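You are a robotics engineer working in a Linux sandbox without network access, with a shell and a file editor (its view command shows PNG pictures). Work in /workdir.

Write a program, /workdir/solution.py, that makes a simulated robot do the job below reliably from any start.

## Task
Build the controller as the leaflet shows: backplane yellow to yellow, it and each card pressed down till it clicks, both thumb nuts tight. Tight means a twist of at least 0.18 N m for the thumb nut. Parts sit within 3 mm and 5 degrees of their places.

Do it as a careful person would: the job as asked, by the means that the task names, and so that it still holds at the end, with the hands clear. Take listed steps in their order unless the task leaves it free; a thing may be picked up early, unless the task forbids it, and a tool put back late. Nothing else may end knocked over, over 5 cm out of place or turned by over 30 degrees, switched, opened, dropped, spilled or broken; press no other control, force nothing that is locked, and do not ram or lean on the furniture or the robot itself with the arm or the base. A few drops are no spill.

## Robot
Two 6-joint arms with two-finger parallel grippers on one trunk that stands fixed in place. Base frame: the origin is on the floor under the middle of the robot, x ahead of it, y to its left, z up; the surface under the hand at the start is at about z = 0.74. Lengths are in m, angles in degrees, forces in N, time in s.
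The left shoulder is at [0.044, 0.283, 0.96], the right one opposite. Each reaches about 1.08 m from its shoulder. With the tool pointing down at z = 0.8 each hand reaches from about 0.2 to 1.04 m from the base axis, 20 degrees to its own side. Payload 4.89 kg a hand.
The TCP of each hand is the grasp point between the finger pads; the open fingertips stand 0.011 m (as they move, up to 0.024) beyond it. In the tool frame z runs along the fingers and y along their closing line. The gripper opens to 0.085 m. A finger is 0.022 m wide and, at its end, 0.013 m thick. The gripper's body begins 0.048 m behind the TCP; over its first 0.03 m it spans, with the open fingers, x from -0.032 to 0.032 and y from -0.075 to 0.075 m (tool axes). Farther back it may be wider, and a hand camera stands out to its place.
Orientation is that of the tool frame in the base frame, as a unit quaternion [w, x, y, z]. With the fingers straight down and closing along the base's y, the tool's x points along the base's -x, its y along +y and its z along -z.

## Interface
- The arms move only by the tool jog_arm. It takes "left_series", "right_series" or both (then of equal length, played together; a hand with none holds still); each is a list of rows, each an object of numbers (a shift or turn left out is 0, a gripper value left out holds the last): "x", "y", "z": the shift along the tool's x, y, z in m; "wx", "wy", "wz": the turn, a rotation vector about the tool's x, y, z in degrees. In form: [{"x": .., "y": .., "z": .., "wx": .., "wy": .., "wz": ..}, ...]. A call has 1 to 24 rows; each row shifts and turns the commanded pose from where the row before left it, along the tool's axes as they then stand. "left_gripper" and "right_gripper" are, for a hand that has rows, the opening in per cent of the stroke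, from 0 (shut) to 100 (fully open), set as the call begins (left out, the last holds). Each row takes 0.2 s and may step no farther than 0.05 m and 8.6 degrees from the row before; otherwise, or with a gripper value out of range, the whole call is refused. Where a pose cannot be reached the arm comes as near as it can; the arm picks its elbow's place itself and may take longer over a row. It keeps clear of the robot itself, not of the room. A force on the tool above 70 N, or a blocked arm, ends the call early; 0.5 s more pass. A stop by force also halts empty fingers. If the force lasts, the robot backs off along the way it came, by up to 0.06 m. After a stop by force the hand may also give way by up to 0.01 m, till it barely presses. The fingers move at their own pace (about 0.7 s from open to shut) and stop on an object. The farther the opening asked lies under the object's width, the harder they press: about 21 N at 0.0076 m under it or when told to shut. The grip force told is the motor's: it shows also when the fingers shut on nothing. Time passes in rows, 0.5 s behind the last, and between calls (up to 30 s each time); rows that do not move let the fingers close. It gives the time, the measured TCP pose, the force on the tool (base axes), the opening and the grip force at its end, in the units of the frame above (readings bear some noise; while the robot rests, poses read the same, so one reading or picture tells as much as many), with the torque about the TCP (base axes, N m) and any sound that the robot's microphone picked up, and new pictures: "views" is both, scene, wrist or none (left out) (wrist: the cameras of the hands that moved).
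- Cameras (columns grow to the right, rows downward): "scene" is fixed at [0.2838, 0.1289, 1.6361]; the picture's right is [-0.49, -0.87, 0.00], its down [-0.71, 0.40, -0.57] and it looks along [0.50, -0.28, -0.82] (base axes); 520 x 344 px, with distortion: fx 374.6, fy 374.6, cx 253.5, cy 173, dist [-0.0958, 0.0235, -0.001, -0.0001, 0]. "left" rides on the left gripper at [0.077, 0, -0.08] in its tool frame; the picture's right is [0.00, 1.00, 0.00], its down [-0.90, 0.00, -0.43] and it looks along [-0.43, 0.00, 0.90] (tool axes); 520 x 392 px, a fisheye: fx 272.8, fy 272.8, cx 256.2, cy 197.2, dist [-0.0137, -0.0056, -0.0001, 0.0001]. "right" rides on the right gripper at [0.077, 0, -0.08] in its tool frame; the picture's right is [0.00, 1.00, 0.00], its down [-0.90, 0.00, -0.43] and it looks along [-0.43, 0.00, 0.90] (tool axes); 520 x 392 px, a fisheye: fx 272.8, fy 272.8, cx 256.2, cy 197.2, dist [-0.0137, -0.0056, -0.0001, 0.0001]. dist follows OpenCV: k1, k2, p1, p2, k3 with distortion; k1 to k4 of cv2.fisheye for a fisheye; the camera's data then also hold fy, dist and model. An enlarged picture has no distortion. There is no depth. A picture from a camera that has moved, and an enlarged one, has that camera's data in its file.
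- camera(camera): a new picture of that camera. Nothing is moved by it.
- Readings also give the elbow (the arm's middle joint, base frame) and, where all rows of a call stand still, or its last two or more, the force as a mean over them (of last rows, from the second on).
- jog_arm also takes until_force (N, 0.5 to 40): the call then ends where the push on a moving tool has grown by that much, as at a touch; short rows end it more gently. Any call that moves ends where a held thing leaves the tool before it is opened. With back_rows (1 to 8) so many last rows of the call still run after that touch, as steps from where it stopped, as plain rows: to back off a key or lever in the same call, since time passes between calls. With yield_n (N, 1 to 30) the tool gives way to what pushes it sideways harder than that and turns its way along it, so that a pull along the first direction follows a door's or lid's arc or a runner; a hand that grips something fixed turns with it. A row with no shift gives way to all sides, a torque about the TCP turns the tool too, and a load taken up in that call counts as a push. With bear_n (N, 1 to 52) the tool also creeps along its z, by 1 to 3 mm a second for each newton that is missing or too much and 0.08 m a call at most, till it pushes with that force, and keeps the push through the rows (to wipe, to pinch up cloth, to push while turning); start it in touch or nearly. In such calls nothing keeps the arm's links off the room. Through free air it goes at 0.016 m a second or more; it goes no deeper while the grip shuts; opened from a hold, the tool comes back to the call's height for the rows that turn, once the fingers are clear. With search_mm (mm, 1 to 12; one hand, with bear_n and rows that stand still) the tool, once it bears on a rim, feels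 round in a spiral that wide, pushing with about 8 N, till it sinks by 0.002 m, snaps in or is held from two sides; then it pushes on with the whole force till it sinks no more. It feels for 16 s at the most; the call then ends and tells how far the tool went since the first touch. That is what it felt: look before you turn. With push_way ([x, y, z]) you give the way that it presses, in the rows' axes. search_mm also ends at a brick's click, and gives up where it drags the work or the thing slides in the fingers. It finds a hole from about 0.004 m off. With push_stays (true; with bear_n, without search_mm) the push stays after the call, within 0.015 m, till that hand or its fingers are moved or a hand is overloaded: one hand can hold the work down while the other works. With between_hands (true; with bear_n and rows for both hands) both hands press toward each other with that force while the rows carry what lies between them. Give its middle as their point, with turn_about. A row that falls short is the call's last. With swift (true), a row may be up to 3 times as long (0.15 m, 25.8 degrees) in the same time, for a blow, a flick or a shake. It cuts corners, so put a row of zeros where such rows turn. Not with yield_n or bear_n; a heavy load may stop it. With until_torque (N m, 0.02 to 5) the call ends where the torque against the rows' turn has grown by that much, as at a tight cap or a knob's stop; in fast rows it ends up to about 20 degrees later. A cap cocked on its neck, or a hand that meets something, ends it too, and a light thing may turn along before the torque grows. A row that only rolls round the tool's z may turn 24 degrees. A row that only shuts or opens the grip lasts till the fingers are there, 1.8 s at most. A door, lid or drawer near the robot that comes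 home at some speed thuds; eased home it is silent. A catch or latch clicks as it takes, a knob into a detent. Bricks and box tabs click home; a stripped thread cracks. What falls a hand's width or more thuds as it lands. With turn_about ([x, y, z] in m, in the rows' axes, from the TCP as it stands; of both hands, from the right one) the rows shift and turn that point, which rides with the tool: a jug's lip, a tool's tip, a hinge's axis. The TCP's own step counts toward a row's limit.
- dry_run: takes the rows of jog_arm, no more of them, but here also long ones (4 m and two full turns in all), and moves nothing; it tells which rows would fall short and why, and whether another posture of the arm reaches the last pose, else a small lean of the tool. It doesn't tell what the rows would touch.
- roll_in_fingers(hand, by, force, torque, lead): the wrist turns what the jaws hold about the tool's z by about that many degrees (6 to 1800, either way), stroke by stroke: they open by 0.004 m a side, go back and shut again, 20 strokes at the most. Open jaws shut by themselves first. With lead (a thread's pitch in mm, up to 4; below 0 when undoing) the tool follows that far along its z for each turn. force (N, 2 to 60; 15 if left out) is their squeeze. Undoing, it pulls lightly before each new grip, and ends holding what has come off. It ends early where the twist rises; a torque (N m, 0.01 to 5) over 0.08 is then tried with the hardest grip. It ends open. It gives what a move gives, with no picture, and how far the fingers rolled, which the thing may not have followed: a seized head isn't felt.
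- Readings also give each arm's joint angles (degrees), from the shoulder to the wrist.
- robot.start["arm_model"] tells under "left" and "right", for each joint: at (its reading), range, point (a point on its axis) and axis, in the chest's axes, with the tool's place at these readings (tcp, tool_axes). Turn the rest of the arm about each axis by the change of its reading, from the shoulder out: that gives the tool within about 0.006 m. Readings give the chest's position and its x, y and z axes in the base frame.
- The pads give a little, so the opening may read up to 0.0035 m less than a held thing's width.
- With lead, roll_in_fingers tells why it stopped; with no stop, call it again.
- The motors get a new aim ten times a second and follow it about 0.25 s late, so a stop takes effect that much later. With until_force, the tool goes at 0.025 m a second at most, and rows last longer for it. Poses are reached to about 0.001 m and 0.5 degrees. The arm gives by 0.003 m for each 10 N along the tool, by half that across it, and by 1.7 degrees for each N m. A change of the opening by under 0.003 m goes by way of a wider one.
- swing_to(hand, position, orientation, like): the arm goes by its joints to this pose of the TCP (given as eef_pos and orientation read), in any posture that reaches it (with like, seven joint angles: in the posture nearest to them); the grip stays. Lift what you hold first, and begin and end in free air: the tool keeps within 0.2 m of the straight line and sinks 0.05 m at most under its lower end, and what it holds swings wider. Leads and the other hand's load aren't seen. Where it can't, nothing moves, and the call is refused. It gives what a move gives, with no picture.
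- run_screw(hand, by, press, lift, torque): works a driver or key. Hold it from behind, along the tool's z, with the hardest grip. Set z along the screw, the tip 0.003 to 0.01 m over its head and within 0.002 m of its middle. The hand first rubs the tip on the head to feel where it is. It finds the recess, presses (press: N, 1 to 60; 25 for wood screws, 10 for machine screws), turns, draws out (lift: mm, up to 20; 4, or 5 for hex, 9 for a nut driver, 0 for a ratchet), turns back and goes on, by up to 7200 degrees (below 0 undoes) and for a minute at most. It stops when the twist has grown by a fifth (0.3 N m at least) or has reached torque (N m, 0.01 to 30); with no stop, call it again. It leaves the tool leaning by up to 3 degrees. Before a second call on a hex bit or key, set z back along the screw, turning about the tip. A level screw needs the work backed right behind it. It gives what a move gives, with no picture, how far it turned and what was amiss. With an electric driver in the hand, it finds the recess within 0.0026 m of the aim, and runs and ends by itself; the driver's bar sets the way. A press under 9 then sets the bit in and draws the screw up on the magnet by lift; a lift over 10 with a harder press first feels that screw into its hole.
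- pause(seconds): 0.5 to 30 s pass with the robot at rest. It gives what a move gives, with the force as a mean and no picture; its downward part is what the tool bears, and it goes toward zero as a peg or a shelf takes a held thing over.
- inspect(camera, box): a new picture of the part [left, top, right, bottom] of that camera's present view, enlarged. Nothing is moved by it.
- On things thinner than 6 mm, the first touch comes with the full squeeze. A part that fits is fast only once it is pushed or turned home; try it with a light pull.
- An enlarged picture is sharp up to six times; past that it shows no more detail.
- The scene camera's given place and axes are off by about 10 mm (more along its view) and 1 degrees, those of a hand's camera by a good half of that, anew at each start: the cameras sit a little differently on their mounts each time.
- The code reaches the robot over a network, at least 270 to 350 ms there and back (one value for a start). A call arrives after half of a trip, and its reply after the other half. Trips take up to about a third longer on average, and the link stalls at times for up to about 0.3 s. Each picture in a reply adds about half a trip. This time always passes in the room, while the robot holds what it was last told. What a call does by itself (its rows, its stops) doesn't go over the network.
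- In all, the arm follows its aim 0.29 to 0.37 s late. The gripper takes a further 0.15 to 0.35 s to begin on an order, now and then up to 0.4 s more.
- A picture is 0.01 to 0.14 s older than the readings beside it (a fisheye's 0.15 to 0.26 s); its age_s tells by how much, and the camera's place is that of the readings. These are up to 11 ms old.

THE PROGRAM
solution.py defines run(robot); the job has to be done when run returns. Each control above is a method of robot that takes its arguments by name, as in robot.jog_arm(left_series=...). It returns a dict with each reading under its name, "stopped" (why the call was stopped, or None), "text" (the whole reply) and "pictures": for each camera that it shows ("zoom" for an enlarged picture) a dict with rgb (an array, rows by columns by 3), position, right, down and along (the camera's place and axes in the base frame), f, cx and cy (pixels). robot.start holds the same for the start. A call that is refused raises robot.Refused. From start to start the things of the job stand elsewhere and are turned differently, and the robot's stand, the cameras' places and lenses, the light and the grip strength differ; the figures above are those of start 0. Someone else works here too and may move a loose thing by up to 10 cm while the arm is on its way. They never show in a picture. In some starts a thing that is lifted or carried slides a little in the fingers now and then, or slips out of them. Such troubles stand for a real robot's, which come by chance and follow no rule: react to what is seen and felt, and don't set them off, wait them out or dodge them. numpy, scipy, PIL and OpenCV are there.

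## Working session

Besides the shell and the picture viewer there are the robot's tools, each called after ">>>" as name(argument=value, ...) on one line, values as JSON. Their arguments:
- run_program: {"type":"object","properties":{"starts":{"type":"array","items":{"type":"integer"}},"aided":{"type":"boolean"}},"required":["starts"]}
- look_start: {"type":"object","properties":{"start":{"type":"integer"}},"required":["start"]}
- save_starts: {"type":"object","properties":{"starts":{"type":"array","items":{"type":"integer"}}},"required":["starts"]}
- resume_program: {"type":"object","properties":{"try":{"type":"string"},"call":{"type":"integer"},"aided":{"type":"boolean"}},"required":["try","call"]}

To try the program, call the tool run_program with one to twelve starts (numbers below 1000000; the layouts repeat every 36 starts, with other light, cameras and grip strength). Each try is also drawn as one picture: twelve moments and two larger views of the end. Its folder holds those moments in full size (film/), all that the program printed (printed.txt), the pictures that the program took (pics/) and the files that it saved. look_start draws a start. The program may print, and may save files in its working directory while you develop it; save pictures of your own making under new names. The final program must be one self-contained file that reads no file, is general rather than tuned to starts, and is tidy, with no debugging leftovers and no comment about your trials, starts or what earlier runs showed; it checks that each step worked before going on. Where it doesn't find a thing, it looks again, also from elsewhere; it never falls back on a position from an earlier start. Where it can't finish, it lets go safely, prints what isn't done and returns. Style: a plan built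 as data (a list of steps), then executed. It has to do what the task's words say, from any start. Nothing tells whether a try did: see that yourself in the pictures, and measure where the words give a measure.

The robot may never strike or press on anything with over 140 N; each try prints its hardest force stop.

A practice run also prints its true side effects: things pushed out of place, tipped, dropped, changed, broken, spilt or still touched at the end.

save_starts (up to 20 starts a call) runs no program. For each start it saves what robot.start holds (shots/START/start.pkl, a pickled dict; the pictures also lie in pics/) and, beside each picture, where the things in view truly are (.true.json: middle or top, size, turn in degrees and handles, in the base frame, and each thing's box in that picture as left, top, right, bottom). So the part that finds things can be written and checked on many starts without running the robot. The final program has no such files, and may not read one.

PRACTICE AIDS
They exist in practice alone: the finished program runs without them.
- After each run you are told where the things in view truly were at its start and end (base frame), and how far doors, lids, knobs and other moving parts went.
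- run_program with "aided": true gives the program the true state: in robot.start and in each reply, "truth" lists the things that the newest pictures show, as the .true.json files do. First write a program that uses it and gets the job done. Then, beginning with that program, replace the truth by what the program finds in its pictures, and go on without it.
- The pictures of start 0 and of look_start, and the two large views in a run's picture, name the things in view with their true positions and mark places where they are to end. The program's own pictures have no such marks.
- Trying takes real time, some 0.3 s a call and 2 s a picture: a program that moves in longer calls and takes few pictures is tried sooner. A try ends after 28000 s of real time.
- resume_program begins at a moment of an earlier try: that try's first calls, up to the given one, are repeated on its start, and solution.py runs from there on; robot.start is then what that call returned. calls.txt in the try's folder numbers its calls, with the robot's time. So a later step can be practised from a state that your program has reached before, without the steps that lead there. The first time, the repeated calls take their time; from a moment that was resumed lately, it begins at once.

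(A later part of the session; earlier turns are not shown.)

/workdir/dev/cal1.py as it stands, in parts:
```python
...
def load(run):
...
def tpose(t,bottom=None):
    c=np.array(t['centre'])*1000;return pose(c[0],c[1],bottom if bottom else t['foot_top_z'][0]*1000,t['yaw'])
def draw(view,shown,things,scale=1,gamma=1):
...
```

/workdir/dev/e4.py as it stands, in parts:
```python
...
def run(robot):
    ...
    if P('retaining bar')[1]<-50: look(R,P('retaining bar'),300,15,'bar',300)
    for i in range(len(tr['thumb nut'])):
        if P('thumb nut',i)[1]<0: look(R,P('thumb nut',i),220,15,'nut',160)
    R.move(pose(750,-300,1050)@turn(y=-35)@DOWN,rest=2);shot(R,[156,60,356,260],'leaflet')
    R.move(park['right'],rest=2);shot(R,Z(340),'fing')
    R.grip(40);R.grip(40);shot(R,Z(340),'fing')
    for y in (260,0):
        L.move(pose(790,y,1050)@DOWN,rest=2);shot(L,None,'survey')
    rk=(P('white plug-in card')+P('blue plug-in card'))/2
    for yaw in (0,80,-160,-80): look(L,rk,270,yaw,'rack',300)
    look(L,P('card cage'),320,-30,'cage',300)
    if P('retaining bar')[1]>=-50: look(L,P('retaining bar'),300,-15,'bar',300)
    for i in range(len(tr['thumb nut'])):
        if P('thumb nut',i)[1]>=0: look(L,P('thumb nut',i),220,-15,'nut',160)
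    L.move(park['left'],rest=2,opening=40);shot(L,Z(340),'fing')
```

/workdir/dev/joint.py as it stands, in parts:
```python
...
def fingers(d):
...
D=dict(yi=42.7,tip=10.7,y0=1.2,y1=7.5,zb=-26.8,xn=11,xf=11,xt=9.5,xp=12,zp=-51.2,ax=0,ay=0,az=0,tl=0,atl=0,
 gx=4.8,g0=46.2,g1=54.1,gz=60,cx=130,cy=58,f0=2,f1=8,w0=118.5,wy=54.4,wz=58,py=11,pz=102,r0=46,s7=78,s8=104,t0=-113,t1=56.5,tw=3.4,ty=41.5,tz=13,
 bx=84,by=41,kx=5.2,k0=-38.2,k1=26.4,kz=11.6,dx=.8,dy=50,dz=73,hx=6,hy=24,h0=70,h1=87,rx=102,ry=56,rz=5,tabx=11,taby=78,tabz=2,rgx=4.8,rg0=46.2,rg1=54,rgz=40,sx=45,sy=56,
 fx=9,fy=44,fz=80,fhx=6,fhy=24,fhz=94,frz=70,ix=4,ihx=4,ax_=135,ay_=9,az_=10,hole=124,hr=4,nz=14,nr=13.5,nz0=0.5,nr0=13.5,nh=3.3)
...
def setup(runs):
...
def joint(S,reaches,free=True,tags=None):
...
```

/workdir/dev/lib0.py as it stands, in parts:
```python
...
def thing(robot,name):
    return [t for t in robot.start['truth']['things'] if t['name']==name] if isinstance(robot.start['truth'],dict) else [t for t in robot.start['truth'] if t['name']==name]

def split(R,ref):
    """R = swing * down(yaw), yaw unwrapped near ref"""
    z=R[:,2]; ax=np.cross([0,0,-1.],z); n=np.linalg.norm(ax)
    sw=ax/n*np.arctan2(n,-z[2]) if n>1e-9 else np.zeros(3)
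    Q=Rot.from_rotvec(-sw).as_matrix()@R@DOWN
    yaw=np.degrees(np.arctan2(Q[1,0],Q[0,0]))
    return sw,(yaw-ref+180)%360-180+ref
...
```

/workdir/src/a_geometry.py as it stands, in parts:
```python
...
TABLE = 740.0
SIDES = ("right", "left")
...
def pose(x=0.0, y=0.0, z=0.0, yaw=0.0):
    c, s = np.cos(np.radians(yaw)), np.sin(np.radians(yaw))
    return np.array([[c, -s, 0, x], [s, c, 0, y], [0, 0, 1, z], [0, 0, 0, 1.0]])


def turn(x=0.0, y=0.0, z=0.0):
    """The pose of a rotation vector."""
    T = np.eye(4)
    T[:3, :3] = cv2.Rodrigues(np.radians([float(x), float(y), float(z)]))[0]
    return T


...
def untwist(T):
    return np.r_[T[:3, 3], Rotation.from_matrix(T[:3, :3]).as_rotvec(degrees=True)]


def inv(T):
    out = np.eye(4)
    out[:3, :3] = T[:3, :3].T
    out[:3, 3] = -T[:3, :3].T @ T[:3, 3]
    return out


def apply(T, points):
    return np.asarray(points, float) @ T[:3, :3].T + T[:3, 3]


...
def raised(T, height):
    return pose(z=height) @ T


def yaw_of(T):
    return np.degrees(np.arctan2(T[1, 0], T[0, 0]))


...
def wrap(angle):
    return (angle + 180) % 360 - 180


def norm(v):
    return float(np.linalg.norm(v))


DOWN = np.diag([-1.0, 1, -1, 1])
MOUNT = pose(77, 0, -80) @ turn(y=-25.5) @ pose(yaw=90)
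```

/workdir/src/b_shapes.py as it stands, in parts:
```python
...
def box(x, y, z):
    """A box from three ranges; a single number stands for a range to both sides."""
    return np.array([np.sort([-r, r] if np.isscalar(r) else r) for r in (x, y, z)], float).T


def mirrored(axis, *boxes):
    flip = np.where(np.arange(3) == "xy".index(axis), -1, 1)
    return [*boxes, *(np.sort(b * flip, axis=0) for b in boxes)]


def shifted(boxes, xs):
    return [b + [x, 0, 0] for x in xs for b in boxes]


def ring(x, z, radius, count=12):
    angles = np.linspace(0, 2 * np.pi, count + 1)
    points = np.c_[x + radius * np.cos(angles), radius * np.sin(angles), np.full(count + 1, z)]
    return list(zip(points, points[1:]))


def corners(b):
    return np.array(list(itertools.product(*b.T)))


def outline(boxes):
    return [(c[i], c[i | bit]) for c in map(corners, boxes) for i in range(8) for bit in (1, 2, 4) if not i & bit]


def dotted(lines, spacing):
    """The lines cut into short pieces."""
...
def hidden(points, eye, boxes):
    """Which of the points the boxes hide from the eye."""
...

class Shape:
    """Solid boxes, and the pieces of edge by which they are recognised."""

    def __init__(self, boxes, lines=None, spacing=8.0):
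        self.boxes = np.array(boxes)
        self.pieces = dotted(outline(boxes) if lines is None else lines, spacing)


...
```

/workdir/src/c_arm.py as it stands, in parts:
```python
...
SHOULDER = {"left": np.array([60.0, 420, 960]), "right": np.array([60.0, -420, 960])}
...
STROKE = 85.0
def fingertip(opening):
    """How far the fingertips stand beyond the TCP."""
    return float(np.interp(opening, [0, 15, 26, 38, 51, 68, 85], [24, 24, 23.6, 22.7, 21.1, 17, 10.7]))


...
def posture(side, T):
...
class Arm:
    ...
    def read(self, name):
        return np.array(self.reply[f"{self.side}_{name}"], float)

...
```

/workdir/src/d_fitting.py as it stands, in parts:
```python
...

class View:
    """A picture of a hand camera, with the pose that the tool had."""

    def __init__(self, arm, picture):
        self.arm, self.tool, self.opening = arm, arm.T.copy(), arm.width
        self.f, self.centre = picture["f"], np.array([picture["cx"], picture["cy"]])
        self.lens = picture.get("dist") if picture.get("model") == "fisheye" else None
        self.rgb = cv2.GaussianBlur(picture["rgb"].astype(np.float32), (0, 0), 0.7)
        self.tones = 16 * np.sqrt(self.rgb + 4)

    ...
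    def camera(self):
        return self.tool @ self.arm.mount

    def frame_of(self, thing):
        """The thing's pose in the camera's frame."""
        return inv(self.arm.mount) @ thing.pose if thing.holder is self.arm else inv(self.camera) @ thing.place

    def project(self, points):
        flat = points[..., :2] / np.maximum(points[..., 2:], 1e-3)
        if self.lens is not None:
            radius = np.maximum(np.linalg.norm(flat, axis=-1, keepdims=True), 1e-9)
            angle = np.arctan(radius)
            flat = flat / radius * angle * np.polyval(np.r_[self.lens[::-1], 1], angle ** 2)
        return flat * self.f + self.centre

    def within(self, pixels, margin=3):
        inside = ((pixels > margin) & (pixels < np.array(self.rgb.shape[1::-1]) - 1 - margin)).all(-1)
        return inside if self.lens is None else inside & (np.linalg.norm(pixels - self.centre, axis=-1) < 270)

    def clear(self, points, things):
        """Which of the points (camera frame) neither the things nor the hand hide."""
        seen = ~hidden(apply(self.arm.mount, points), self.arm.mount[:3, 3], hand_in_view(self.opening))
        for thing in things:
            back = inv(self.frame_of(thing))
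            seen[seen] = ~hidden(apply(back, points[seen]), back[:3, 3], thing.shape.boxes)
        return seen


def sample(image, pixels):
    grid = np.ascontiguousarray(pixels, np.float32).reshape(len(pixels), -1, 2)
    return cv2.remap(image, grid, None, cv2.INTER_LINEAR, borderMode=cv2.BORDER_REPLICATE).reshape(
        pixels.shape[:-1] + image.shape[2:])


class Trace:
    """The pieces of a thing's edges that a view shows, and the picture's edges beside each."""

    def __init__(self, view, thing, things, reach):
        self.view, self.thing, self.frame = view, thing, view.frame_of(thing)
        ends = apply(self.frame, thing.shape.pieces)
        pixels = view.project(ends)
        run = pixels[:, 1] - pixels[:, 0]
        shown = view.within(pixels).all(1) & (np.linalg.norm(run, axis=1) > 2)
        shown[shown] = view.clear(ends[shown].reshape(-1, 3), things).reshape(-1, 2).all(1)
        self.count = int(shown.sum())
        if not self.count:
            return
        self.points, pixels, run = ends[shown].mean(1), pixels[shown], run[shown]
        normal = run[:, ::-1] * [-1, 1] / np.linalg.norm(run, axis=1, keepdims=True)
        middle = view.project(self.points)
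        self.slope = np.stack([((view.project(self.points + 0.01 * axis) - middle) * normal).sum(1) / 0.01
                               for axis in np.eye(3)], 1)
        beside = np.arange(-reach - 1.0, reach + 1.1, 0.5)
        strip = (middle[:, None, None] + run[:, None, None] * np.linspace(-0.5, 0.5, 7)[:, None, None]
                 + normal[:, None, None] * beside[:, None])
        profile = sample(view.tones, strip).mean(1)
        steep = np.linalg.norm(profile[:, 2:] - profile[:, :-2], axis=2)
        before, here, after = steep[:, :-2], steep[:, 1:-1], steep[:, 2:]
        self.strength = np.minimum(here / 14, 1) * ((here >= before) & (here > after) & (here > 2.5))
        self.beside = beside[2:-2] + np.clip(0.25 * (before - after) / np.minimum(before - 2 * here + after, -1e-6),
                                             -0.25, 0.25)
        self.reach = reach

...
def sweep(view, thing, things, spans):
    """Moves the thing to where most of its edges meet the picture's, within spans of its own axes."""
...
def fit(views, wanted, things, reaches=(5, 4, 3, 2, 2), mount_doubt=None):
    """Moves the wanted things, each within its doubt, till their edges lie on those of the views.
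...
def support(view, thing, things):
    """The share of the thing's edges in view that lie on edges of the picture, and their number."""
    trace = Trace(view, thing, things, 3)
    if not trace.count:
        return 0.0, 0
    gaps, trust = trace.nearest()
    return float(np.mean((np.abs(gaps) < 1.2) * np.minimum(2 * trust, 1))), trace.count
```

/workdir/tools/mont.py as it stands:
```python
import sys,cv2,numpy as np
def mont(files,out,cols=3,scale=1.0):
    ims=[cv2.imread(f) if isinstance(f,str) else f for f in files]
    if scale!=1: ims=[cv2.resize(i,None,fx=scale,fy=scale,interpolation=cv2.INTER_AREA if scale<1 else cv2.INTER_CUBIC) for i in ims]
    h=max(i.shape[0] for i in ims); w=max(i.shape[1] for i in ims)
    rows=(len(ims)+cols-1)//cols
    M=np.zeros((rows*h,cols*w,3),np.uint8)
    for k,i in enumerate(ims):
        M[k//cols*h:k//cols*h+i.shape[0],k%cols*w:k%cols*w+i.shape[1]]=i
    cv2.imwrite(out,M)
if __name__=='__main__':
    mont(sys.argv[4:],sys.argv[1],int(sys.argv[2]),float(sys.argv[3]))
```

View /workdir/v/a.png

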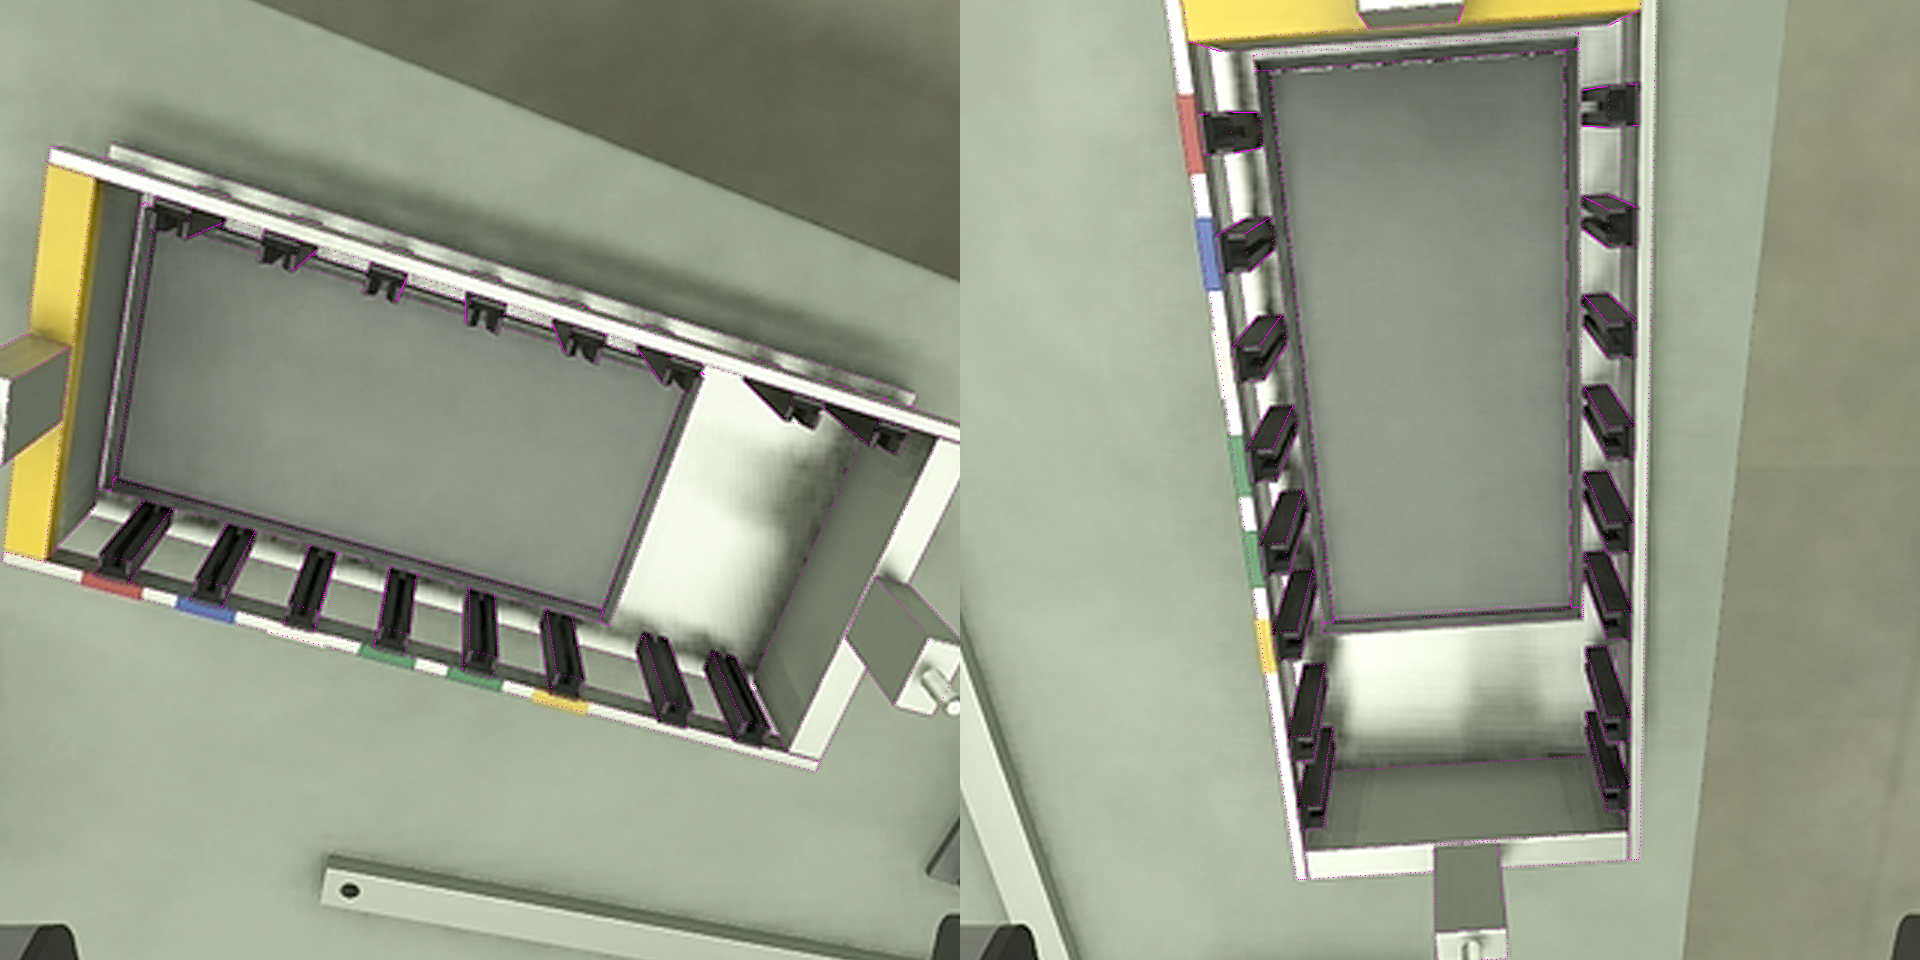

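```bash
cd /workdir && cat > /tmp/t5.py <<'EOF'
exec(open('/workdir/dev/joint.py').read())
Dn,M,P=pickle.load(open('/workdir/dev/joint.pkl','rb'));D.update(Dn)
S=setup([f'020_start{s}' for s in (2,5,7,12)]);R={}
for s in S:
    for k,a in s['arms'].items():a.mount=M[(s['run'],k)]
    for t,(n,p) in zip(s['T'],P[s['run']]):t.pose=p
    names=[n.split()[0] for n in s['tr'] if 'plug' in n for t in s['tr'][n]]
    pts={'cage':{'ywall':[(-124,35,57),(-124,-35,57)],'tray':[(-28,0,11)],'wwall':[(124,35,57)]},'bp':{'green':[(0,0,2),(28,34,2),(-28,34,2)],'stripe':[(-80,0,2),(-80,30,2)]},'bar':{'bar':[(0,0,10),(80,0,10)],'hole':[(124,0,10)]},'nut':{'nut':[(8,0,14),(-8,0,14)]},'rack':{'plate':[(0,40,5),(98,0,5),(-98,0,5)],'tab':[(8,73,2)]},'fan':{'fan':[(0,0,94)]},'filt':{'filt':[(0,0,94)]}}
    for side in SIDES:
        sv=[v for v in s['V'] if v.tag=='survey' and v.arm.side==side]
        G=np.array([(x,y,740) for x in range(700,1000,10) for y in range(-600,300,10)]);cs=[]
        for v in sv:
            Q=apply(inv(v.camera),G);px=v.project(Q);ok=v.within(px)&v.clear(Q,s['T']);cs.append(np.median(sample(v.rgb,px[ok][:,None])[:,0],0))
        print(s['run'],side,np.array(cs).round(0).tolist());w=np.mean(cs,0)
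        for v in s['V']:
            if v.arm.side!=side or v.tag=='fing':continue
            it=iter(names)
            for t in s['T']:
                d=pts.get(t.name,{})
                if t.name=='card':n=next(it);d={n+'top':[(0,0,87)],n+'front':[(6,15,80),(6,-15,80),(6,0,83)],n+'back':[(-6,0,80)]}
                for k,p in d.items():
                    Q=apply(v.frame_of(t),p);px=v.project(Q);ok=v.within(px)&v.clear(Q,s['T'])
                    if ok.any():R.setdefault(k,[]).extend(sample(v.rgb,px[ok][:,None])[:,0]/w)
for k,c in R.items():
    h=cv2.cvtColor(np.array(c,np.float32)[None],cv2.COLOR_RGB2HSV)[0];h[:,0]=np.where(h[:,0]>300,h[:,0]-360,h[:,0])
    print(f'{k:12s}',len(c),*[np.percentile(h[:,i],[3,15,50,85,97]).round(2 if i else 0) for i in range(3)])
EOF
python3 /tmp/t5.py
```

```text
020_start2 right [[143.0, 155.0, 134.0], [151.0, 165.0, 143.0]]
020_start2 left [[217.0, 229.0, 193.0], [217.0, 229.0, 194.0]]
020_start5 right [[172.0, 178.0, 155.0], [172.0, 179.0, 155.0]]
020_start5 left [[161.0, 175.0, 159.0], [142.0, 154.0, 140.0]]
020_start7 right [[127.0, 130.0, 109.0], [127.0, 130.0, 109.0]]
020_start7 left [[129.0, 136.0, 119.0], [135.0, 142.0, 124.0]]
020_start12 right [[183.0, 196.0, 166.0], [177.0, 190.0, 161.0]]
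020_start12 left [[180.0, 202.0, 179.0], [173.0, 194.0, 173.0]]
ywall        59 [43. 44. 45. 46. 55.] [0.52 0.59 0.68 0.75 0.77] [1.14 1.22 1.39 1.51 1.56]
wwall        29 [-54. -20. 270. 277. 298.] [0.03 0.03 0.06 0.11 0.15] [0.86 0.98 1.32 1.55 1.56]
green        81 [137. 140. 146. 157. 186.] [0.07 0.13 0.24 0.43 0.49] [0.6  0.68 0.82 0.99 1.17]
stripe       55 [39. 42. 43. 45. 51.] [0.35 0.51 0.6  0.67 0.72] [0.9  1.04 1.2  1.3  1.37]
bar          71 [-58. -44. 270. 289. 297.] [0.02 0.03 0.04 0.07 0.15] [0.9  0.99 1.22 1.34 1.46]
nut          138 [40. 41. 41. 43. 53.] [0.43 0.53 0.64 0.66 0.68] [0.74 0.85 1.08 1.27 1.44]
tray         28 [251. 252. 257. 265. 268.] [0.03 0.04 0.05 0.05 0.06] [0.6  0.71 0.79 0.84 0.86]
hole         36 [-23.  28.  66. 252. 277.] [0.   0.01 0.02 0.04 0.06] [0.32 0.35 0.47 0.78 0.86]
redtop       28 [-6. -5. -2.  0.  2.] [0.45 0.47 0.53 0.6  0.69] [0.84 0.89 1.04 1.16 1.23]
redfront     40 [ 0.  2. 10. 43. 63.] [0.06 0.09 0.21 0.42 0.5 ] [0.41 0.5  0.56 0.75 1.01]
whitetop     32 [-59. -54. 262. 293. 300.] [0.04 0.05 0.06 0.15 0.15] [1.22 1.28 1.33 1.49 1.6 ]
whitefront   40 [-51. -37.   5.  35. 281.] [0.03 0.04 0.05 0.06 0.09] [0.57 0.79 0.89 1.1  1.23]
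greentop     56 [138. 140. 143. 145. 148.] [0.23 0.27 0.31 0.4  0.44] [0.57 0.65 0.77 0.88 0.94]
greenfront   104 [ 30.  39.  69. 129. 139.] [0.03 0.06 0.19 0.27 0.32] [0.34 0.43 0.57 0.68 0.78]
yellowtop    28 [41. 42. 43. 47. 54.] [0.51 0.54 0.57 0.69 0.75] [1.08 1.15 1.24 1.43 1.5 ]
yellowfront  50 [ 7. 13. 34. 42. 45.] [0.16 0.24 0.47 0.58 0.68] [0.33 0.45 0.7  0.93 1.1 ]
plate        39 [-45. 233. 253. 276. 288.] [0.02 0.03 0.04 0.09 0.29] [0.33 0.39 0.46 0.56 0.65]
fan          21 [ -9. 263. 275. 285. 295.] [0.01 0.02 0.06 0.07 0.08] [0.3  0.35 0.44 0.5  0.59]
filt         24 [19. 20. 22. 24. 30.] [0.61 0.65 0.7  0.74 0.77] [1.02 1.17 1.27 1.49 1.62]
tab          31 [-48. -10. 275. 294. 297.] [0.01 0.03 0.06 0.11 0.16] [0.86 1.02 1.25 1.57 1.66]
redback      16 [ 2.  3.  5.  8. 12.] [0.51 0.62 0.73 0.79 0.85] [0.37 0.41 0.5  0.58 0.7 ]
bluetop      25 [228. 229. 231. 232. 233.] [0.43 0.46 0.52 0.61 0.65] [0.85 0.93 1.03 1.17 1.24]
bluefront    70 [ 36.  92. 223. 229. 231.] [0.01 0.03 0.16 0.48 0.57] [0.34 0.44 0.6  0.74 0.87]
whiteback    21 [-46.  15.  86. 116. 182.] [0.02 0.04 0.05 0.07 0.08] [0.49 0.52 0.62 0.92 1.14]
greenback    25 [ 82. 100. 128. 142. 145.] [0.2  0.3  0.38 0.47 0.54] [0.23 0.27 0.33 0.41 0.48]
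yellowback   12 [44. 44. 46. 49. 50.] [0.64 0.66 0.76 0.81 0.85] [0.44 0.5  0.64 0.86 0.98]
blueback     4 [227. 228. 230. 232. 232.] [0.36 0.38 0.49 0.57 0.58] [0.64 0.68 0.75 0.81 0.83]
```

```bash
cd /workdir && python3 - <<'EOF'
s=open('src/b_shapes.py').read()
i=s.index('class Shape:')
s=s[:i]+'''def spots(xs, ys, z):
    return [(x, y, z) for x in xs for y in ys]


class Shape:
    """Solid boxes, and the pieces of edge and coloured spots by which they are recognised."""

    def __init__(self, boxes, lines=None, spacing=8.0, **colours):
        self.boxes = np.array(boxes)
        self.pieces = dotted(outline(boxes) if lines is None else lines, spacing)
        self.colours = {colour: np.array(points, float) for colour, points in colours.items()}
        self.bounds = np.array([self.boxes[:, 0].min(0), self.boxes[:, 1].max(0)])


@dataclass(eq=False)
class Thing:
    """A thing in the room. Its pose is given in the base frame or, while it is held, in the tool's."""
    name: str
    shape: Shape
    pose: np.ndarray = None
    holder: object = None

    @property
    def place(self):
        return self.holder.T @ self.pose if self.holder else self.pose


# Each part's origin is the middle of its underside. In the finished controller all parts lie as
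# the cage does: x along it, away from its yellow end.
CARD_SLOTS = (-98, -70, -42, -14, 14, 42)
FAN_SLOT, FILTER_SLOT, STUD = 78, 104, 124
RACK_SLOTS, STAND_SLOTS, HOLDER_FLOOR = (-85, -51, -17, 17, 51, 85), (25, -25), 5


def cage_shape():
    frame = [box(130, 58, (0.5, 6.5)), *mirrored("y", box(130, (54, 58), (45.3, 57))),
             *mirrored("x", box((118.3, 130), 54, (6.5, 57)), box((118.3, 130), 10.7, (57, 101.3))),
             *shifted(mirrored("y", box(4.6, (46.4, 53.8), (6.5, 58.2))), CARD_SLOTS + (FAN_SLOT, FILTER_SLOT)),
             box((-116.8, -113), 45, (6.5, 12)), box((56, 60), 45, (6.5, 12)),
             *mirrored("y", box((-113, 56), (41.1, 45), (6.5, 12)))]
    marks = [((x + side, -58, 57), (x + side, -54, 57)) for x in CARD_SLOTS for side in (-9, 9)]
    return Shape(frame + shifted([box(3, 3, (101, 118))], (-STUD, STUD)), outline(frame) + marks,
                 yellow=spots([-124], [-45, -35, -25, 25, 35, 45], 57))


def holder_shape(length, slots):
    guides = shifted(mirrored("y", box(4.8, (46, 53.8), (4.2, 39))), slots)
    return Shape([box(length, 56, (0, 4.2)), *mirrored("y", box(11.4, (56, 77.3), (0, 2))), *guides],
                 dark=spots([5 - length, 0, length - 5], [-45, -20, 20, 45], 4.2), pale=spots([-7, 7], [-72, 72], 2))


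def card_shape(colour):
    board = [box(0.9, 49.8, (8.5, 73)), box(5.8, 23.6, (69.7, 86.6))]
    handle = spots([0], [-16, -8, 0, 8, 16], 86.6) + spots([-5.8], [-12, -6, 0, 6, 12], 80)
    return Shape(board + [box(0.9, (-35, 22.5), (0, 8.5))], outline(board), 5.0, **{colour: handle})


def cassette_shape(thickness, colour):
    return Shape([box(thickness, 43.8, (0, 79.2)), box(min(thickness, 5.9), 23.5, (79.2, 93.4)),
                  *mirrored("y", box(0.8, (43.8, 50), (2, 69.5)))], spacing=5.0,
                 **{colour: spots([0], [-16, 0, 16], 93.4) + spots([0], [-35, 35], 79.2)})


def bar_shape():
    solid = [box(135, 8.9, (0, 9.7))]
    return Shape(solid, outline(solid) + ring(-STUD, 9.7, 3.9, 8) + ring(STUD, 9.7, 3.9, 8),
                 even=spots(range(-105, 106, 15), [0], 9.7), bare=spots(range(-120, 121, 20), [-26, 26], 0))


def nut_shape():
    return Shape([box(12.2, 4.5, (0, 13.6)), box(4.5, 12.2, (0, 13.6)), box(9.1, 9.1, (0, 13.6))],
                 ring(0, 13.6, 13.4, 16) + ring(0, 0, 13.2, 16) + ring(0, 13.6, 3.5, 8),
                 yellow=[a for a, _ in ring(0, 13.6, 8.5, 8)])


def pads_shape():
    """The pads of the open fingers and the rim of the palm, in the tool frame."""
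    lines = np.array([((11, 49.2, -26.4), (11, 49.2, 7)), ((11, 44.1, -26.4), (11, 44.1, 7)),
                      ((-11, 42.7, -24.4), (-11, 42.7, 7)), ((-7, 42.7, 11.1), (7, 42.7, 11.1)),
                      ((8.7, 44.2, 10.6), (8.7, 49.2, 10.6)), ((11, 44.5, -26.4), (11, 49.7, -26.4)),
                      ((15, 10, -52.1), (15, 19, -52.1))])
    return Shape([box(1, 1, (-200, -199))], [*lines, *(lines * [1, -1, 1])], 4.0)


CAGE, BAR, NUT, PADS = cage_shape(), bar_shape(), nut_shape(), pads_shape()
RACK, STAND = holder_shape(102, RACK_SLOTS), holder_shape(50, STAND_SLOTS)
FAN, FILTER = cassette_shape(8.8, "dark"), cassette_shape(3.9, "orange")
CARDS = {colour: card_shape(colour) for colour in ("red", "blue", "pale", "green", "yellow")}
BACKPLANE = Shape([box(83.8, 41, (0, 1.6)), *shifted([box(5.3, (-38.4, 26.4), (1.6, 11.2))], range(-70, 71, 28))],
                  yellow=spots([-80], range(-30, 31, 15), 1.6),
                  green=spots(range(-56, 57, 28), [-25, 0, 35], 1.6))


def hand_in_view(opening):
    """Boxes that cover what the fingers and the palm hide from the hand's own camera."""
    inner, tip = opening / 2 + 0.3, fingertip(opening)
    return np.array(mirrored("y", box(12, (inner, inner + 7.5), (-20, tip + 1)),
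                             box(12, (inner + 7, inner + 14), (-20, tip - 4)),
                             box(19, (inner - 0.12 * opening, inner + 42), (-80, tip - 38)))
                    + [box(16, 45, (-80, -51))])
'''
open('src/b_shapes.py','w').write(s)
s=open('src/d_fitting.py').read()
s=s.replace('''class View:
    """A picture''','''VIEW_DOUBT = (0.5, 0.5, 0.5, 0.1, 0.1, 0.1)
HUES = {"red": (0, 14), "orange": (22, 9), "yellow": (43, 10), "green": (143, 25), "blue": (230, 20)}


class View:
    """A picture''')
s=s.replace('''        shown[shown] = view.clear(ends[shown].reshape(-1, 3), things).reshape(-1, 2).all(1)
''','''        if thing.shape is not PADS:
            shown[shown] = view.clear(ends[shown].reshape(-1, 3), things).reshape(-1, 2).all(1)
''')
s=s.replace('''        return seen


def sample''','''        return seen

    def shows(self, points, things):
        """The pixels of the points (camera frame), and which of them are in sight."""
        pixels = self.project(points)
        seen = self.within(pixels)
        seen[seen] = self.clear(points[seen], things)
        return pixels, seen

    def likeness(self, colour):
        """How much each pixel has that colour, from 0 to 1, judged against the table's."""
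        hue, tint, light = cv2.split(cv2.cvtColor(self.rgb / self.arm.table_colour, cv2.COLOR_RGB2HSV))
        if colour in HUES:
            middle, width = HUES[colour]
            return np.exp(-(wrap(hue - middle) / width) ** 2) * ramp(tint, 0.08, 0.3)
        grey = ramp(tint, 0.3, 0.15)
        if colour == "dark":
            return grey * ramp(light, 0.75, 0.55)
        if colour == "pale":
            return grey * ramp(light, 0.85, 1.15)
        spread = np.abs(light - cv2.blur(light, (3, 3))) if colour == "even" else cv2.blur(
            np.abs(light - cv2.blur(light, (5, 5))), (3, 3))
        even = ramp(spread, 0.04, 0.01) * ramp(light, 0.5, 0.7)
        return even * (grey if colour == "even" else ramp(tint, 0.1, 0.05))


def ramp(value, zero, one):
    return np.clip((value - zero) / (one - zero), 0, 1)


def sample''')
s+='''

def colour_match(views, thing, things):
    """How well the thing's coloured spots agree with the views, by its worst colour that is in sight."""
    matches = []
    for colour, points in thing.shape.colours.items():
        values = []
        for view in views:
            pixels, seen = view.shows(apply(view.frame_of(thing), points), things)
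            values += list(sample(view.likeness(colour), pixels)[seen, 0] if False else sample(view.likeness(colour), pixels[:, None])[seen, 0])
        if values:
            matches.append(np.mean(values))
    return float(min(matches, default=0))


def calibrate(view):
    """Finds where the camera sits on its hand from a view of the open fingers. Tells how well that went."""
    arm = view.arm
    pads = Thing("pads", PADS, np.eye(4), arm)
    trials = []
    for depth in range(-20, 21, 4):
        arm.mount = MOUNT @ pose(z=depth)
        sweep(view, pads, [], (10, 10, 0, 0, 0, 0))
        arm.mount, pads.pose = inv(pads.pose) @ arm.mount, np.eye(4)
        fit([view], {pads: np.zeros(6)}, [], (8, 6, 4, 3, 2, 2), mount_doubt=(3, 3, 3, 0.7, 0.7, 0.7))
        trials.append((support(view, pads, [])[0], arm.mount))
    share, arm.mount = max(trials, key=lambda trial: trial[0])
    return share


# ---------------------------------------------------------------- searching the table

CELL = 3.0
BENCH = np.stack(np.meshgrid(np.arange(480, 1170, CELL), np.arange(-840, 480, CELL), indexing="ij"), -1)


def bench_map(views, things, height, feature):
    """A feature of the views, laid on the level plane at that height over the table and averaged."""
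    points = np.dstack([BENCH, np.full(BENCH.shape[:2], TABLE + height)])
    total = weights = 0
    for view in views:
        local = apply(inv(view.camera), points)
        coarse = local[1::3, 1::3]
        seen = view.shows(coarse.reshape(-1, 3), things)[1].reshape(coarse.shape[:2])
        weight = cv2.resize(seen.astype(np.float32), BENCH.shape[1::-1]) ** 2 / (local ** 2).sum(2) ** 2
        total, weights = total + weight * feature(view, view.project(local)), weights + weight
    return total / np.maximum(weights, 1e-20)


def edge_feature(view, pixels):
    """Edges as complex numbers: their plainness, turned by twice their direction."""
    tones = sample(view.tones, pixels)
    square = ((cv2.Sobel(tones, -1, 0, 1) + 1j * cv2.Sobel(tones, -1, 1, 0)) ** 2).mean(2)
    return -square / (np.abs(square) + 40 ** 2)


def seen_from_above(shape):
    """The middles and directions of a shape's level edges that show from above, grouped by height."""
    pieces = shape.pieces[np.abs(shape.pieces[:, 0, 2] - shape.pieces[:, 1, 2]) < 0.1]
    pieces = pieces[~hidden(pieces.mean(1) + [0, 0, 0.3], np.array([0, 0, 1e6]), shape.boxes * [1.001, 1.001, 1])]
    pieces = pieces[::max(1, len(pieces) // 120)]
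    middles, runs = pieces.mean(1), pieces[:, 1] - pieces[:, 0]
    return middles, np.exp(2j * np.arctan2(runs[:, 1], runs[:, 0]))


def search(views, shape, things, count=4):
    """Likely poses of a shape that stands on the table, the best first."""
    middles, directions = seen_from_above(shape)
    levels = np.round(middles[:, 2] / 5) * 5
    edges = {level: bench_map(views, things, level, edge_feature) for level in set(levels)}
    margin = 50
    edges = {level: [np.pad(cv2.blur(part.astype(np.float32), (2, 2), anchor=(0, 0)) if False else cv2.GaussianBlur(part.astype(np.float32), (0, 0), 0.7), margin)
                     for part in (image.real, image.imag)] for level, image in edges.items()}
    layers = []
    for colour, points in shape.colours.items():
        image = bench_map(views, things, points[0, 2], lambda view, pixels: sample(view.likeness(colour), pixels))
        layers.append((np.pad(image.astype(np.float32), margin), points, 0.5 / len(points) / len(shape.colours)))
    rows, columns = BENCH.shape[:2]
    best, best_yaw = np.zeros((rows, columns), np.float32), np.zeros((rows, columns))
    for yaw in np.arange(0, 360, 360 if shape is NUT else 2.5):
        score = np.zeros((rows, columns), np.float32)

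        def add(image, point, weight):
            i, j = np.rint(apply(pose(yaw=yaw), point)[:2] / CELL).astype(int) + margin
            cv2.scaleAdd(image[i:i + rows, j:j + columns], weight, score, score)

        for middle, level, direction in zip(middles, levels, directions * np.exp(2j * np.radians(yaw))):
            add(edges[level][0], middle, direction.real / len(middles))
            add(edges[level][1], middle, direction.imag / len(middles))
        for image, points, weight in layers:
            for point in points:
                add(image, point, weight)
        best_yaw[score > best], best = yaw, np.maximum(best, score)
    poses = []
    for _ in range(count):
        cell = np.unravel_index(best.argmax(), best.shape)
        poses.append((float(best[cell]), pose(*BENCH[cell], TABLE, best_yaw[cell])))
        best[np.linalg.norm(BENCH - BENCH[cell], axis=2) < 25] = 0
    return poses


def table_colour(views):
    """The colour of the table, which fills most of the bench."""
    points = np.c_[BENCH[70:160:3, ::3].reshape(-1, 2), np.full(BENCH[70:160:3, ::3].size // 2, TABLE)]
    colours = []
    for view in views:
        pixels, seen = view.shows(apply(inv(view.camera), points), [])
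        colours.append(sample(view.rgb, pixels[seen][:, None])[:, 0])
    return np.median(np.concatenate(colours), axis=0)
'''
s=s.replace("list(sample(view.likeness(colour), pixels)[seen, 0] if False else sample(view.likeness(colour), pixels[:, None])[seen, 0])","list(sample(view.likeness(colour), pixels[:, None])[seen, 0])")
s=s.replace("cv2.blur(part.astype(np.float32), (2, 2), anchor=(0, 0)) if False else ","")
open('src/d_fitting.py','w').write(s)
EOF
cat > /tmp/t6.py <<'EOF'
exec(open('/workdir/dev/cal1.py').read())
import time
Dn,M,P=pickle.load(open('/workdir/dev/joint.pkl','rb'))
for st in (2,5,7,12):
    run=f'020_start{st}';tr,arms,V=load(run);sv=[v for v in V if v.tag=='survey']
    for k,a in arms.items():
        t0=time.time();sh=calibrate([v for v in V if v.arm is a and v.tag=='fing'][0]);print(st,k,round(sh,2),untwist(a.mount@inv(M[run,k])),round(time.time()-t0,1))
        a.table_colour=table_colour([v for v in sv if v.arm is a])
    things=[]
    for name,shape in (('cage',CAGE),('rack',RACK),('stand',STAND),('bp',BACKPLANE),('bar',BAR),('nut',NUT)):
        t0=time.time();c=search(sv,shape,things);T=[p for n,p in P[run] if n==name]
        print(' ',name,round(time.time()-t0,1),[(round(s,2),round(min(norm(p[:2,3]-t[:2,3]) for t in T),1),round(wrap(yaw_of(p)-yaw_of(T[0])))) for s,p in c])
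        things.append(Thing(name,shape,T[0]))
        if name=='rack': things+=[Thing('c',CARDS['red'],p) for n,p in P[run] if n=='card']
        if name=='stand': things+=[Thing('c',FAN,p) for n,p in P[run] if n in('fan','filt')]
EOF
python3 /tmp/t6.py
```

```text
2 right 0.93 [ 0.12 -0.01 -0.23  0.02  0.03  0.01] 0.3
2 left 0.98 [0.1  0.02 0.02 0.06 0.11 0.07] 0.2
  cage 4.6 [(0.7, 11.4, 0), (0.54, 28.3, 10), (0.54, 470.4, -78), (0.51, 232.1, 105)]
  rack 4.5 [(0.57, 4.3, 180), (0.47, 851.7, -90), (0.46, 935.5, 90), (0.45, 805.3, 0)]
  stand 4.9 [(0.61, 2.8, 0), (0.52, 533.8, 175), (0.52, 574.1, 0), (0.51, 490.1, -180)]
  bp 4.8 [(1.08, 0.5, 1), (0.65, 26.9, 1), (0.64, 27.4, 1), (0.51, 54.6, 1)]
  bar 4.4 [(1.2, 0.9, 179), (1.09, 27.8, 179), (1.08, 26.2, -1), (1.02, 54.8, -1)]
  nut 1.6 [(0.98, 3.2, 31), (0.79, 0.3, 31), (0.39, 80.6, 31), (0.37, 405.2, 31)]
5 right 0.98 [ 0.15 -0.06  0.18 -0.07  0.4  -0.16] 0.2
5 left 0.97 [ 0.09 -0.07  0.09 -0.17  0.25 -0.22] 0.2
  cage 2.7 [(0.85, 1.1, 0), (0.59, 193.7, 12), (0.55, 27.9, -10), (0.52, 25.3, 5)]
  rack 3.5 [(0.64, 2.4, 180), (0.43, 387.7, -170), (0.43, 59.3, 177), (0.42, 402.1, -173)]
  stand 6.0 [(0.59, 2.1, 0), (0.55, 561.1, -177), (0.54, 593.4, 0), (0.53, 704.5, 100)]
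  bp 4.6 [(0.88, 4.4, -1), (0.55, 26.5, -1), (0.53, 30.3, -1), (0.43, 57.1, -1)]
  bar 4.6 [(1.08, 2.0, -1), (0.98, 26.0, -1), (0.95, 31.4, -1), (0.92, 53.2, 179)]
  nut 1.7 [(0.98, 2.7, 172), (0.92, 3.8, 172), (0.43, 258.8, 172), (0.4, 151.3, 172)]
7 right 1.0 [ 0.16 -0.03 -0.11 -0.11  0.22 -0.1 ] 0.2
7 left 0.98 [ 0.1  -0.04 -0.12 -0.09  0.02 -0.13] 0.2
  cage 3.9 [(0.79, 3.8, -1), (0.58, 282.6, -101), (0.57, 519.0, 79), (0.52, 248.1, -176)]
  rack 3.9 [(0.63, 1.8, 0), (0.44, 802.7, 178), (0.43, 935.8, 90), (0.4, 934.8, 90)]
  stand 4.8 [(0.63, 1.9, -180), (0.55, 542.6, 0), (0.54, 574.8, -177), (0.48, 754.6, -170)]
  bp 4.4 [(0.91, 2.7, -1), (0.54, 26.9, -1), (0.51, 30.3, -1), (0.45, 53.8, -1)]
  bar 4.7 [(1.0, 2.0, 180), (0.89, 25.2, 180), (0.89, 38.5, 180), (0.84, 52.8, 180)]
  nut 1.6 [(1.02, 3.5, 109), (0.98, 2.0, 109), (0.39, 242.6, 109), (0.39, 178.4, 109)]
12 right 0.99 [ 0.11 -0.02  0.01  0.04  0.16 -0.04] 0.2
12 left 0.96 [ 0.03  0.02 -0.11  0.03 -0.25  0.08] 0.2
  cage 3.0 [(0.8, 4.5, -1), (0.56, 247.7, 172), (0.54, 246.0, -176), (0.54, 25.7, -8)]
  rack 3.6 [(0.56, 1.6, 0), (0.41, 294.5, 90), (0.39, 598.9, 110), (0.38, 300.7, -90)]
  stand 4.6 [(0.66, 545.2, -180), (0.63, 3.2, 0), (0.57, 513.1, 178), (0.53, 592.2, 0)]
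  bp 3.8 [(0.9, 2.5, 1), (0.5, 26.0, 1), (0.49, 31.0, 1), (0.42, 25.3, 6)]
  bar 4.8 [(0.98, 2.5, 178), (0.87, 29.6, -2), (0.87, 24.7, -2), (0.84, 56.8, -179)]
  nut 1.5 [(1.05, 2.7, -3), (0.96, 1.6, -3), (0.39, 179.5, -3), (0.38, 174.1, -3)]
```

```bash
cd /workdir && cat > src/e_planning.py <<'EOF'


# ---------------------------------------------------------------- room to move

OVERHEAD = TABLE + 130
BENCH_TOP = Thing("table", Shape([box(2000, 2000, (-50, 0))], [((0, 0, 0), (1, 0, 0))]), pose(z=TABLE))


def gap(boxes, others, frame):
    """The least distance between two sets of boxes, of which the second lies in that frame."""
    R, widest = frame[:3, :3], []
    half, other_half = (boxes[:, 1] - boxes[:, 0])[:, None] / 2, (others[:, 1] - others[:, 0]) / 2
    apart = apply(frame, others.mean(1)) - boxes.mean(1)[:, None]
    widest.append(np.abs(apart) - half - other_half @ np.abs(R).T)
    widest.append(np.abs(apart @ R) - other_half - half @ np.abs(R))
    return float(np.concatenate(widest, 2).max(2).min())


def clearance(boxes, frame, things):
    back = inv(frame)
    return min((gap(boxes, thing.shape.boxes, back @ thing.place) for thing in things), default=np.inf)


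def finger_boxes(opening):
    inner, tip = opening / 2, fingertip(opening)
    return np.array(mirrored("y", box(11, (inner, inner + 7), (tip - 38, tip)),
                             box(11, (inner + 7, inner + 13), (tip - 38, tip - 4))))


def hand_boxes(opening):
    inner, tip = opening / 2, fingertip(opening)
    return np.array([box(20, inner + 20, (-50, tip - 34)), box(15, inner + 38, (-50, tip - 42)),
                     box(20, 76, (-120, -42)), box(38, 45, (-240, -48)), box((-56, 102), 25, (-125, -72))])


def wrist_boxes(side, T):
    wrist, knuckle, end, elbow = posture(side, T).joints
    points = [wrist, knuckle, (knuckle + end) / 2, end, 0.8 * end + 0.2 * elbow]
    return np.array([[point - 56, point + 56] for point in points])


def has_room(side, T, opening, things, snug=()):
    """Whether the arm can take this pose. The fingers may come close to the snug things."""
    return (posture(side, T).possible
            and clearance(finger_boxes(opening), T, [thing for thing in things if thing not in snug]) > 4
            and clearance(hand_boxes(opening), T, things + [BENCH_TOP]) > 4
            and clearance(wrist_boxes(side, T), np.eye(4), things + [BENCH_TOP]) > 10)


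def carried_over(T, load=None):
    """The tool raised till it and its load, given as boxes and their pose in the tool, pass over all."""
    points = np.concatenate([corners(b) for b in (*finger_boxes(0), *hand_boxes(STROKE))])
    if load:
        points = np.r_[points, apply(load[1], corners(load[0]))]
    return raised(T, max(0.0, OVERHEAD - apply(T, points)[:, 2].min()))
EOF
cat > dev/lay.py <<'EOF'
import json,glob
for f in sorted(glob.glob('/workdir/src/[a-e]*.py')): exec(open(f).read())
np.set_printoptions(suppress=True,precision=1,linewidth=170)
def layout(n):
    T={}
    for f in glob.glob(f'/workdir/shots/{n}/pics/*.true.json'):
        for t in json.load(open(f))['things']:
            c=np.array(t['centre'])*1000;T[(t['name'],round(c[0]),round(c[1]))]=pose(c[0],c[1],round(t['foot_top_z'][0]*1000),t['yaw'])
    W={}
    for (k,_,_),p in T.items(): W.setdefault(k.replace(' plug-in card',''),[]).append(p)
    return W
EOF
cat > /tmp/t7.py <<'EOF'
exec(open('/workdir/dev/lay.py').read())
def need(src,dst,shape,pt,axis,maxlean=45,flips=(0,)):
    for lean in range(0,maxlean+1,5):
        for side in SIDES:
            for sg in (1,-1):
                for yaw in (axis,axis+180):
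                    G=pose(*pt,yaw)@DOWN@turn(y=sg*lean)@pose(z=-18)
                    ok=lambda P:all(posture(side,X).possible for X in (P@G,carried_over(P@G,(shape.bounds,inv(G)))))
                    if ok(src) and any(ok(dst@pose(yaw=f)) for f in flips): return side[0]+str(lean)
    return '--'
def dist(p): return min(norm(p[:2,3]-SHOULDER[s][:2]) for s in SIDES)
for n in range(36):
    W=layout(n);C=W['card cage'][0];g=sorted(W['green'],key=lambda p:p[1,3])
    cards=[W['red'][0],W['blue'][0],W['white'][0],g[-1],g[0],W['yellow'][0]]
    o=[need(W['backplane'][0],C@pose(-28,0,11),BACKPLANE,(0,-2,8),90,20),'|']
    o+=[need(p,C@pose(x,0,14.5),CARDS['red'],(0,0,81),90) for p,x in zip(cards,CARD_SLOTS)]
    o+=['|',need(W['fan cassette'][0],C@pose(78,0,8),FAN,(0,0,88),90),need(W['air filter'][0],C@pose(104,0,8),FILTER,(0,24,88),90)]
    o+=['| bar',need(W['retaining bar'][0],C@pose(0,0,102),BAR,(0,0,7),0,20,(0,180))]
    st=[round(max(posture(s,C@pose(x,0,155)@DOWN).spare for s in SIDES)) for x in (-124,124)]
    print(f'{n:2d} {C[0,3]:4.0f} {C[1,3]:4.0f} {yaw_of(C):4.0f}',*[f'{k:3s}' for k in o],round(dist(W['retaining bar'][0])),'stud',st,'nuts',[round(dist(p)) for p in W.get('thumb nut',[])])
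EOF
python3 /tmp/t7.py
```

```text
 0  712 -150  119 r0  |   r0  r20 r0  l5  r0  l0  |   r0  --  | bar r0  873 stud [174, 201] nuts [918, 989]
 1  762 -164  -80 r0  |   l0  l0  r0  l10 r5  r15 |   r0  r5  | bar --  958 stud [127, 169] nuts [997, 918]
 2  923 -123  163 r15 |   --  --  --  --  --  --  |   --  r15 | bar r5  762 stud [-107, 91] nuts [957, 710]
 3  894 -214  -93 r0  |   r5  r10 r0  r5  r0  r0  |   r0  r0  | bar r0  709 stud [5, 75] nuts [896, 901]
 4  698 -233   98 r0  |   r0  r10 r0  r5  r0  r0  |   r0  --  | bar r0  847 stud [244, 210] nuts [1012, 963]
 5  726 -148 -102 r0  |   r0  l0  r0  l0  r0  r5  |   r0  r0  | bar r0  892 stud [110, 245] nuts [896, 853]
 6  774 -271  -90 r0  |   r0  r0  r0  r0  r0  r0  |   r0  r0  | bar r0  878 stud [141, 190] nuts [711, 902]
 7  843 -166   11 r0  |   r10 l15 r0  r25 r5  r15 |   --  --  | bar --  912 stud [204, -38] nuts [794, 705]
 8  906 -193 -176 r10 |   --  --  --  --  r0  r10 |   r0  r0  | bar r0  666 stud [-89, 150] nuts [673, 859]
 9  822 -287  -84 r0  |   r0  r15 r0  r10 r0  r5  |   r10 r15 | bar --  928 stud [114, 130] nuts [774, 818]
10  842 -106  -90 r0  |   l5  l10 r10 l15 r15 l25 |   r5  r10 | bar --  993 stud [28, 101] nuts [941, 718]
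11  698 -216  -83 r0  |   r0  r0  r0  r0  r0  r0  |   r0  r0  | bar r0  848 stud [200, 245] nuts [829, 880]
12  790 -281   93 r0  |   r5  r20 r0  r15 r5  r10 |   r10 r10 | bar --  940 stud [168, 136] nuts [1026, 709]
13  789 -138  -76 r0  |   l0  l0  r0  l10 r5  r15 |   r0  r5  | bar --  964 stud [100, 129] nuts [706, 714]
14  821 -241  -76 r0  |   r0  r10 r0  r5  r0  r0  |   r0  r0  | bar --  965 stud [116, 113] nuts [665, 670]
15  810 -102  -77 r0  |   l0  l0  r0  l10 r5  r15 |   r0  r5  | bar r5  902 stud [80, 103] nuts [955, 676]
16  719 -212  -81 r0  |   r0  r0  r0  r0  r0  r0  |   r0  r0  | bar r0  815 stud [184, 220] nuts [853, 935]
17  792 -189  -99 r0  |   r5  l10 r0  r15 r0  r10 |   r0  r0  | bar r10 914 stud [76, 184] nuts [910, 900]
18  769 -129   87 r0  |   r20 l20 r10 l10 l5  l0  |   r0  r5  | bar l20 925 stud [182, 79] nuts [1006, 783]
19  836  -55  -93 r0  |   l0  l5  l5  l10 l10 l15 |   r10 r15 | bar --  981 stud [49, 100] nuts [727, 891]
20  841 -151  -90 r0  |   l10 l15 r5  r25 r10 r20 |   r5  r10 | bar --  998 stud [33, 111] nuts [789, 733]
21  792 -243  -82 r0  |   r0  r10 r0  r5  r0  r0  |   r0  r0  | bar r0  860 stud [130, 154] nuts [966, 972]
22  750 -199  -80 r0  |   r0  l0  r0  r5  r0  r0  |   r0  r0  | bar r0  846 stud [154, 186] nuts [884, 891]
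23  802  -73  -87 r0  |   l0  l0  l0  l5  l10 l10 |   r0  r5  | bar r0  894 stud [83, 125] nuts [1036, 903]
24  709 -234  105 r0  |   r0  r10 r0  r5  r0  r0  |   r0  --  | bar r0  846 stud [219, 215] nuts [935, 898]
25  707 -120   95 r0  |   r0  l5  r0  l0  r0  l0  |   r0  r0  | bar --  925 stud [222, 145] nuts [904, 814]
26  809 -283 -108 r0  |   r0  r5  r0  r0  r0  r0  |   r0  r5  | bar --  912 stud [79, 193] nuts [1010, 940]
27  747 -255  -92 r0  |   r0  r0  r0  r0  r0  r0  |   r0  r0  | bar r0  880 stud [156, 220] nuts [634, 864]
28  743 -115  -96 r0  |   r0  l0  r0  l0  r0  r5  |   r0  r0  | bar r0  595 stud [97, 209] nuts [827, 684]
29  727 -176  -80 r0  |   r0  l0  r0  r5  r0  r0  |   r0  r0  | bar r0  857 stud [163, 205] nuts [864, 707]
30  888 -207  -99 r0  |   r5  r20 r0  r15 r5  r10 |   r10 r10 | bar --  1011 stud [-4, 93] nuts [1059, 742]
31  788 -278   88 --  |   r0  r10 r0  r5  r0  r0  |   r0  r0  | bar --  928 stud [181, 126] nuts [870, 735]
32  815 -286   84 --  |   r0  r5  r0  r0  r0  r0  |   r0  r5  | bar --  933 stud [163, 96] nuts [903, 890]
33  804 -167  -85 r0  |   l5  l10 r0  l20 r5  r15 |   r0  r5  | bar r10 917 stud [82, 139] nuts [761, 1038]
34  868 -298  -96 r0  |   r0  r15 r0  r10 r0  r5  |   r10 r15 | bar --  975 stud [50, 111] nuts [970, 717]
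35  799 -206 -173 r0  |   r5  r20 r0  r15 r0  r10 |   r0  r0  | bar --  962 stud [15, 255] nuts [746, 863]
```

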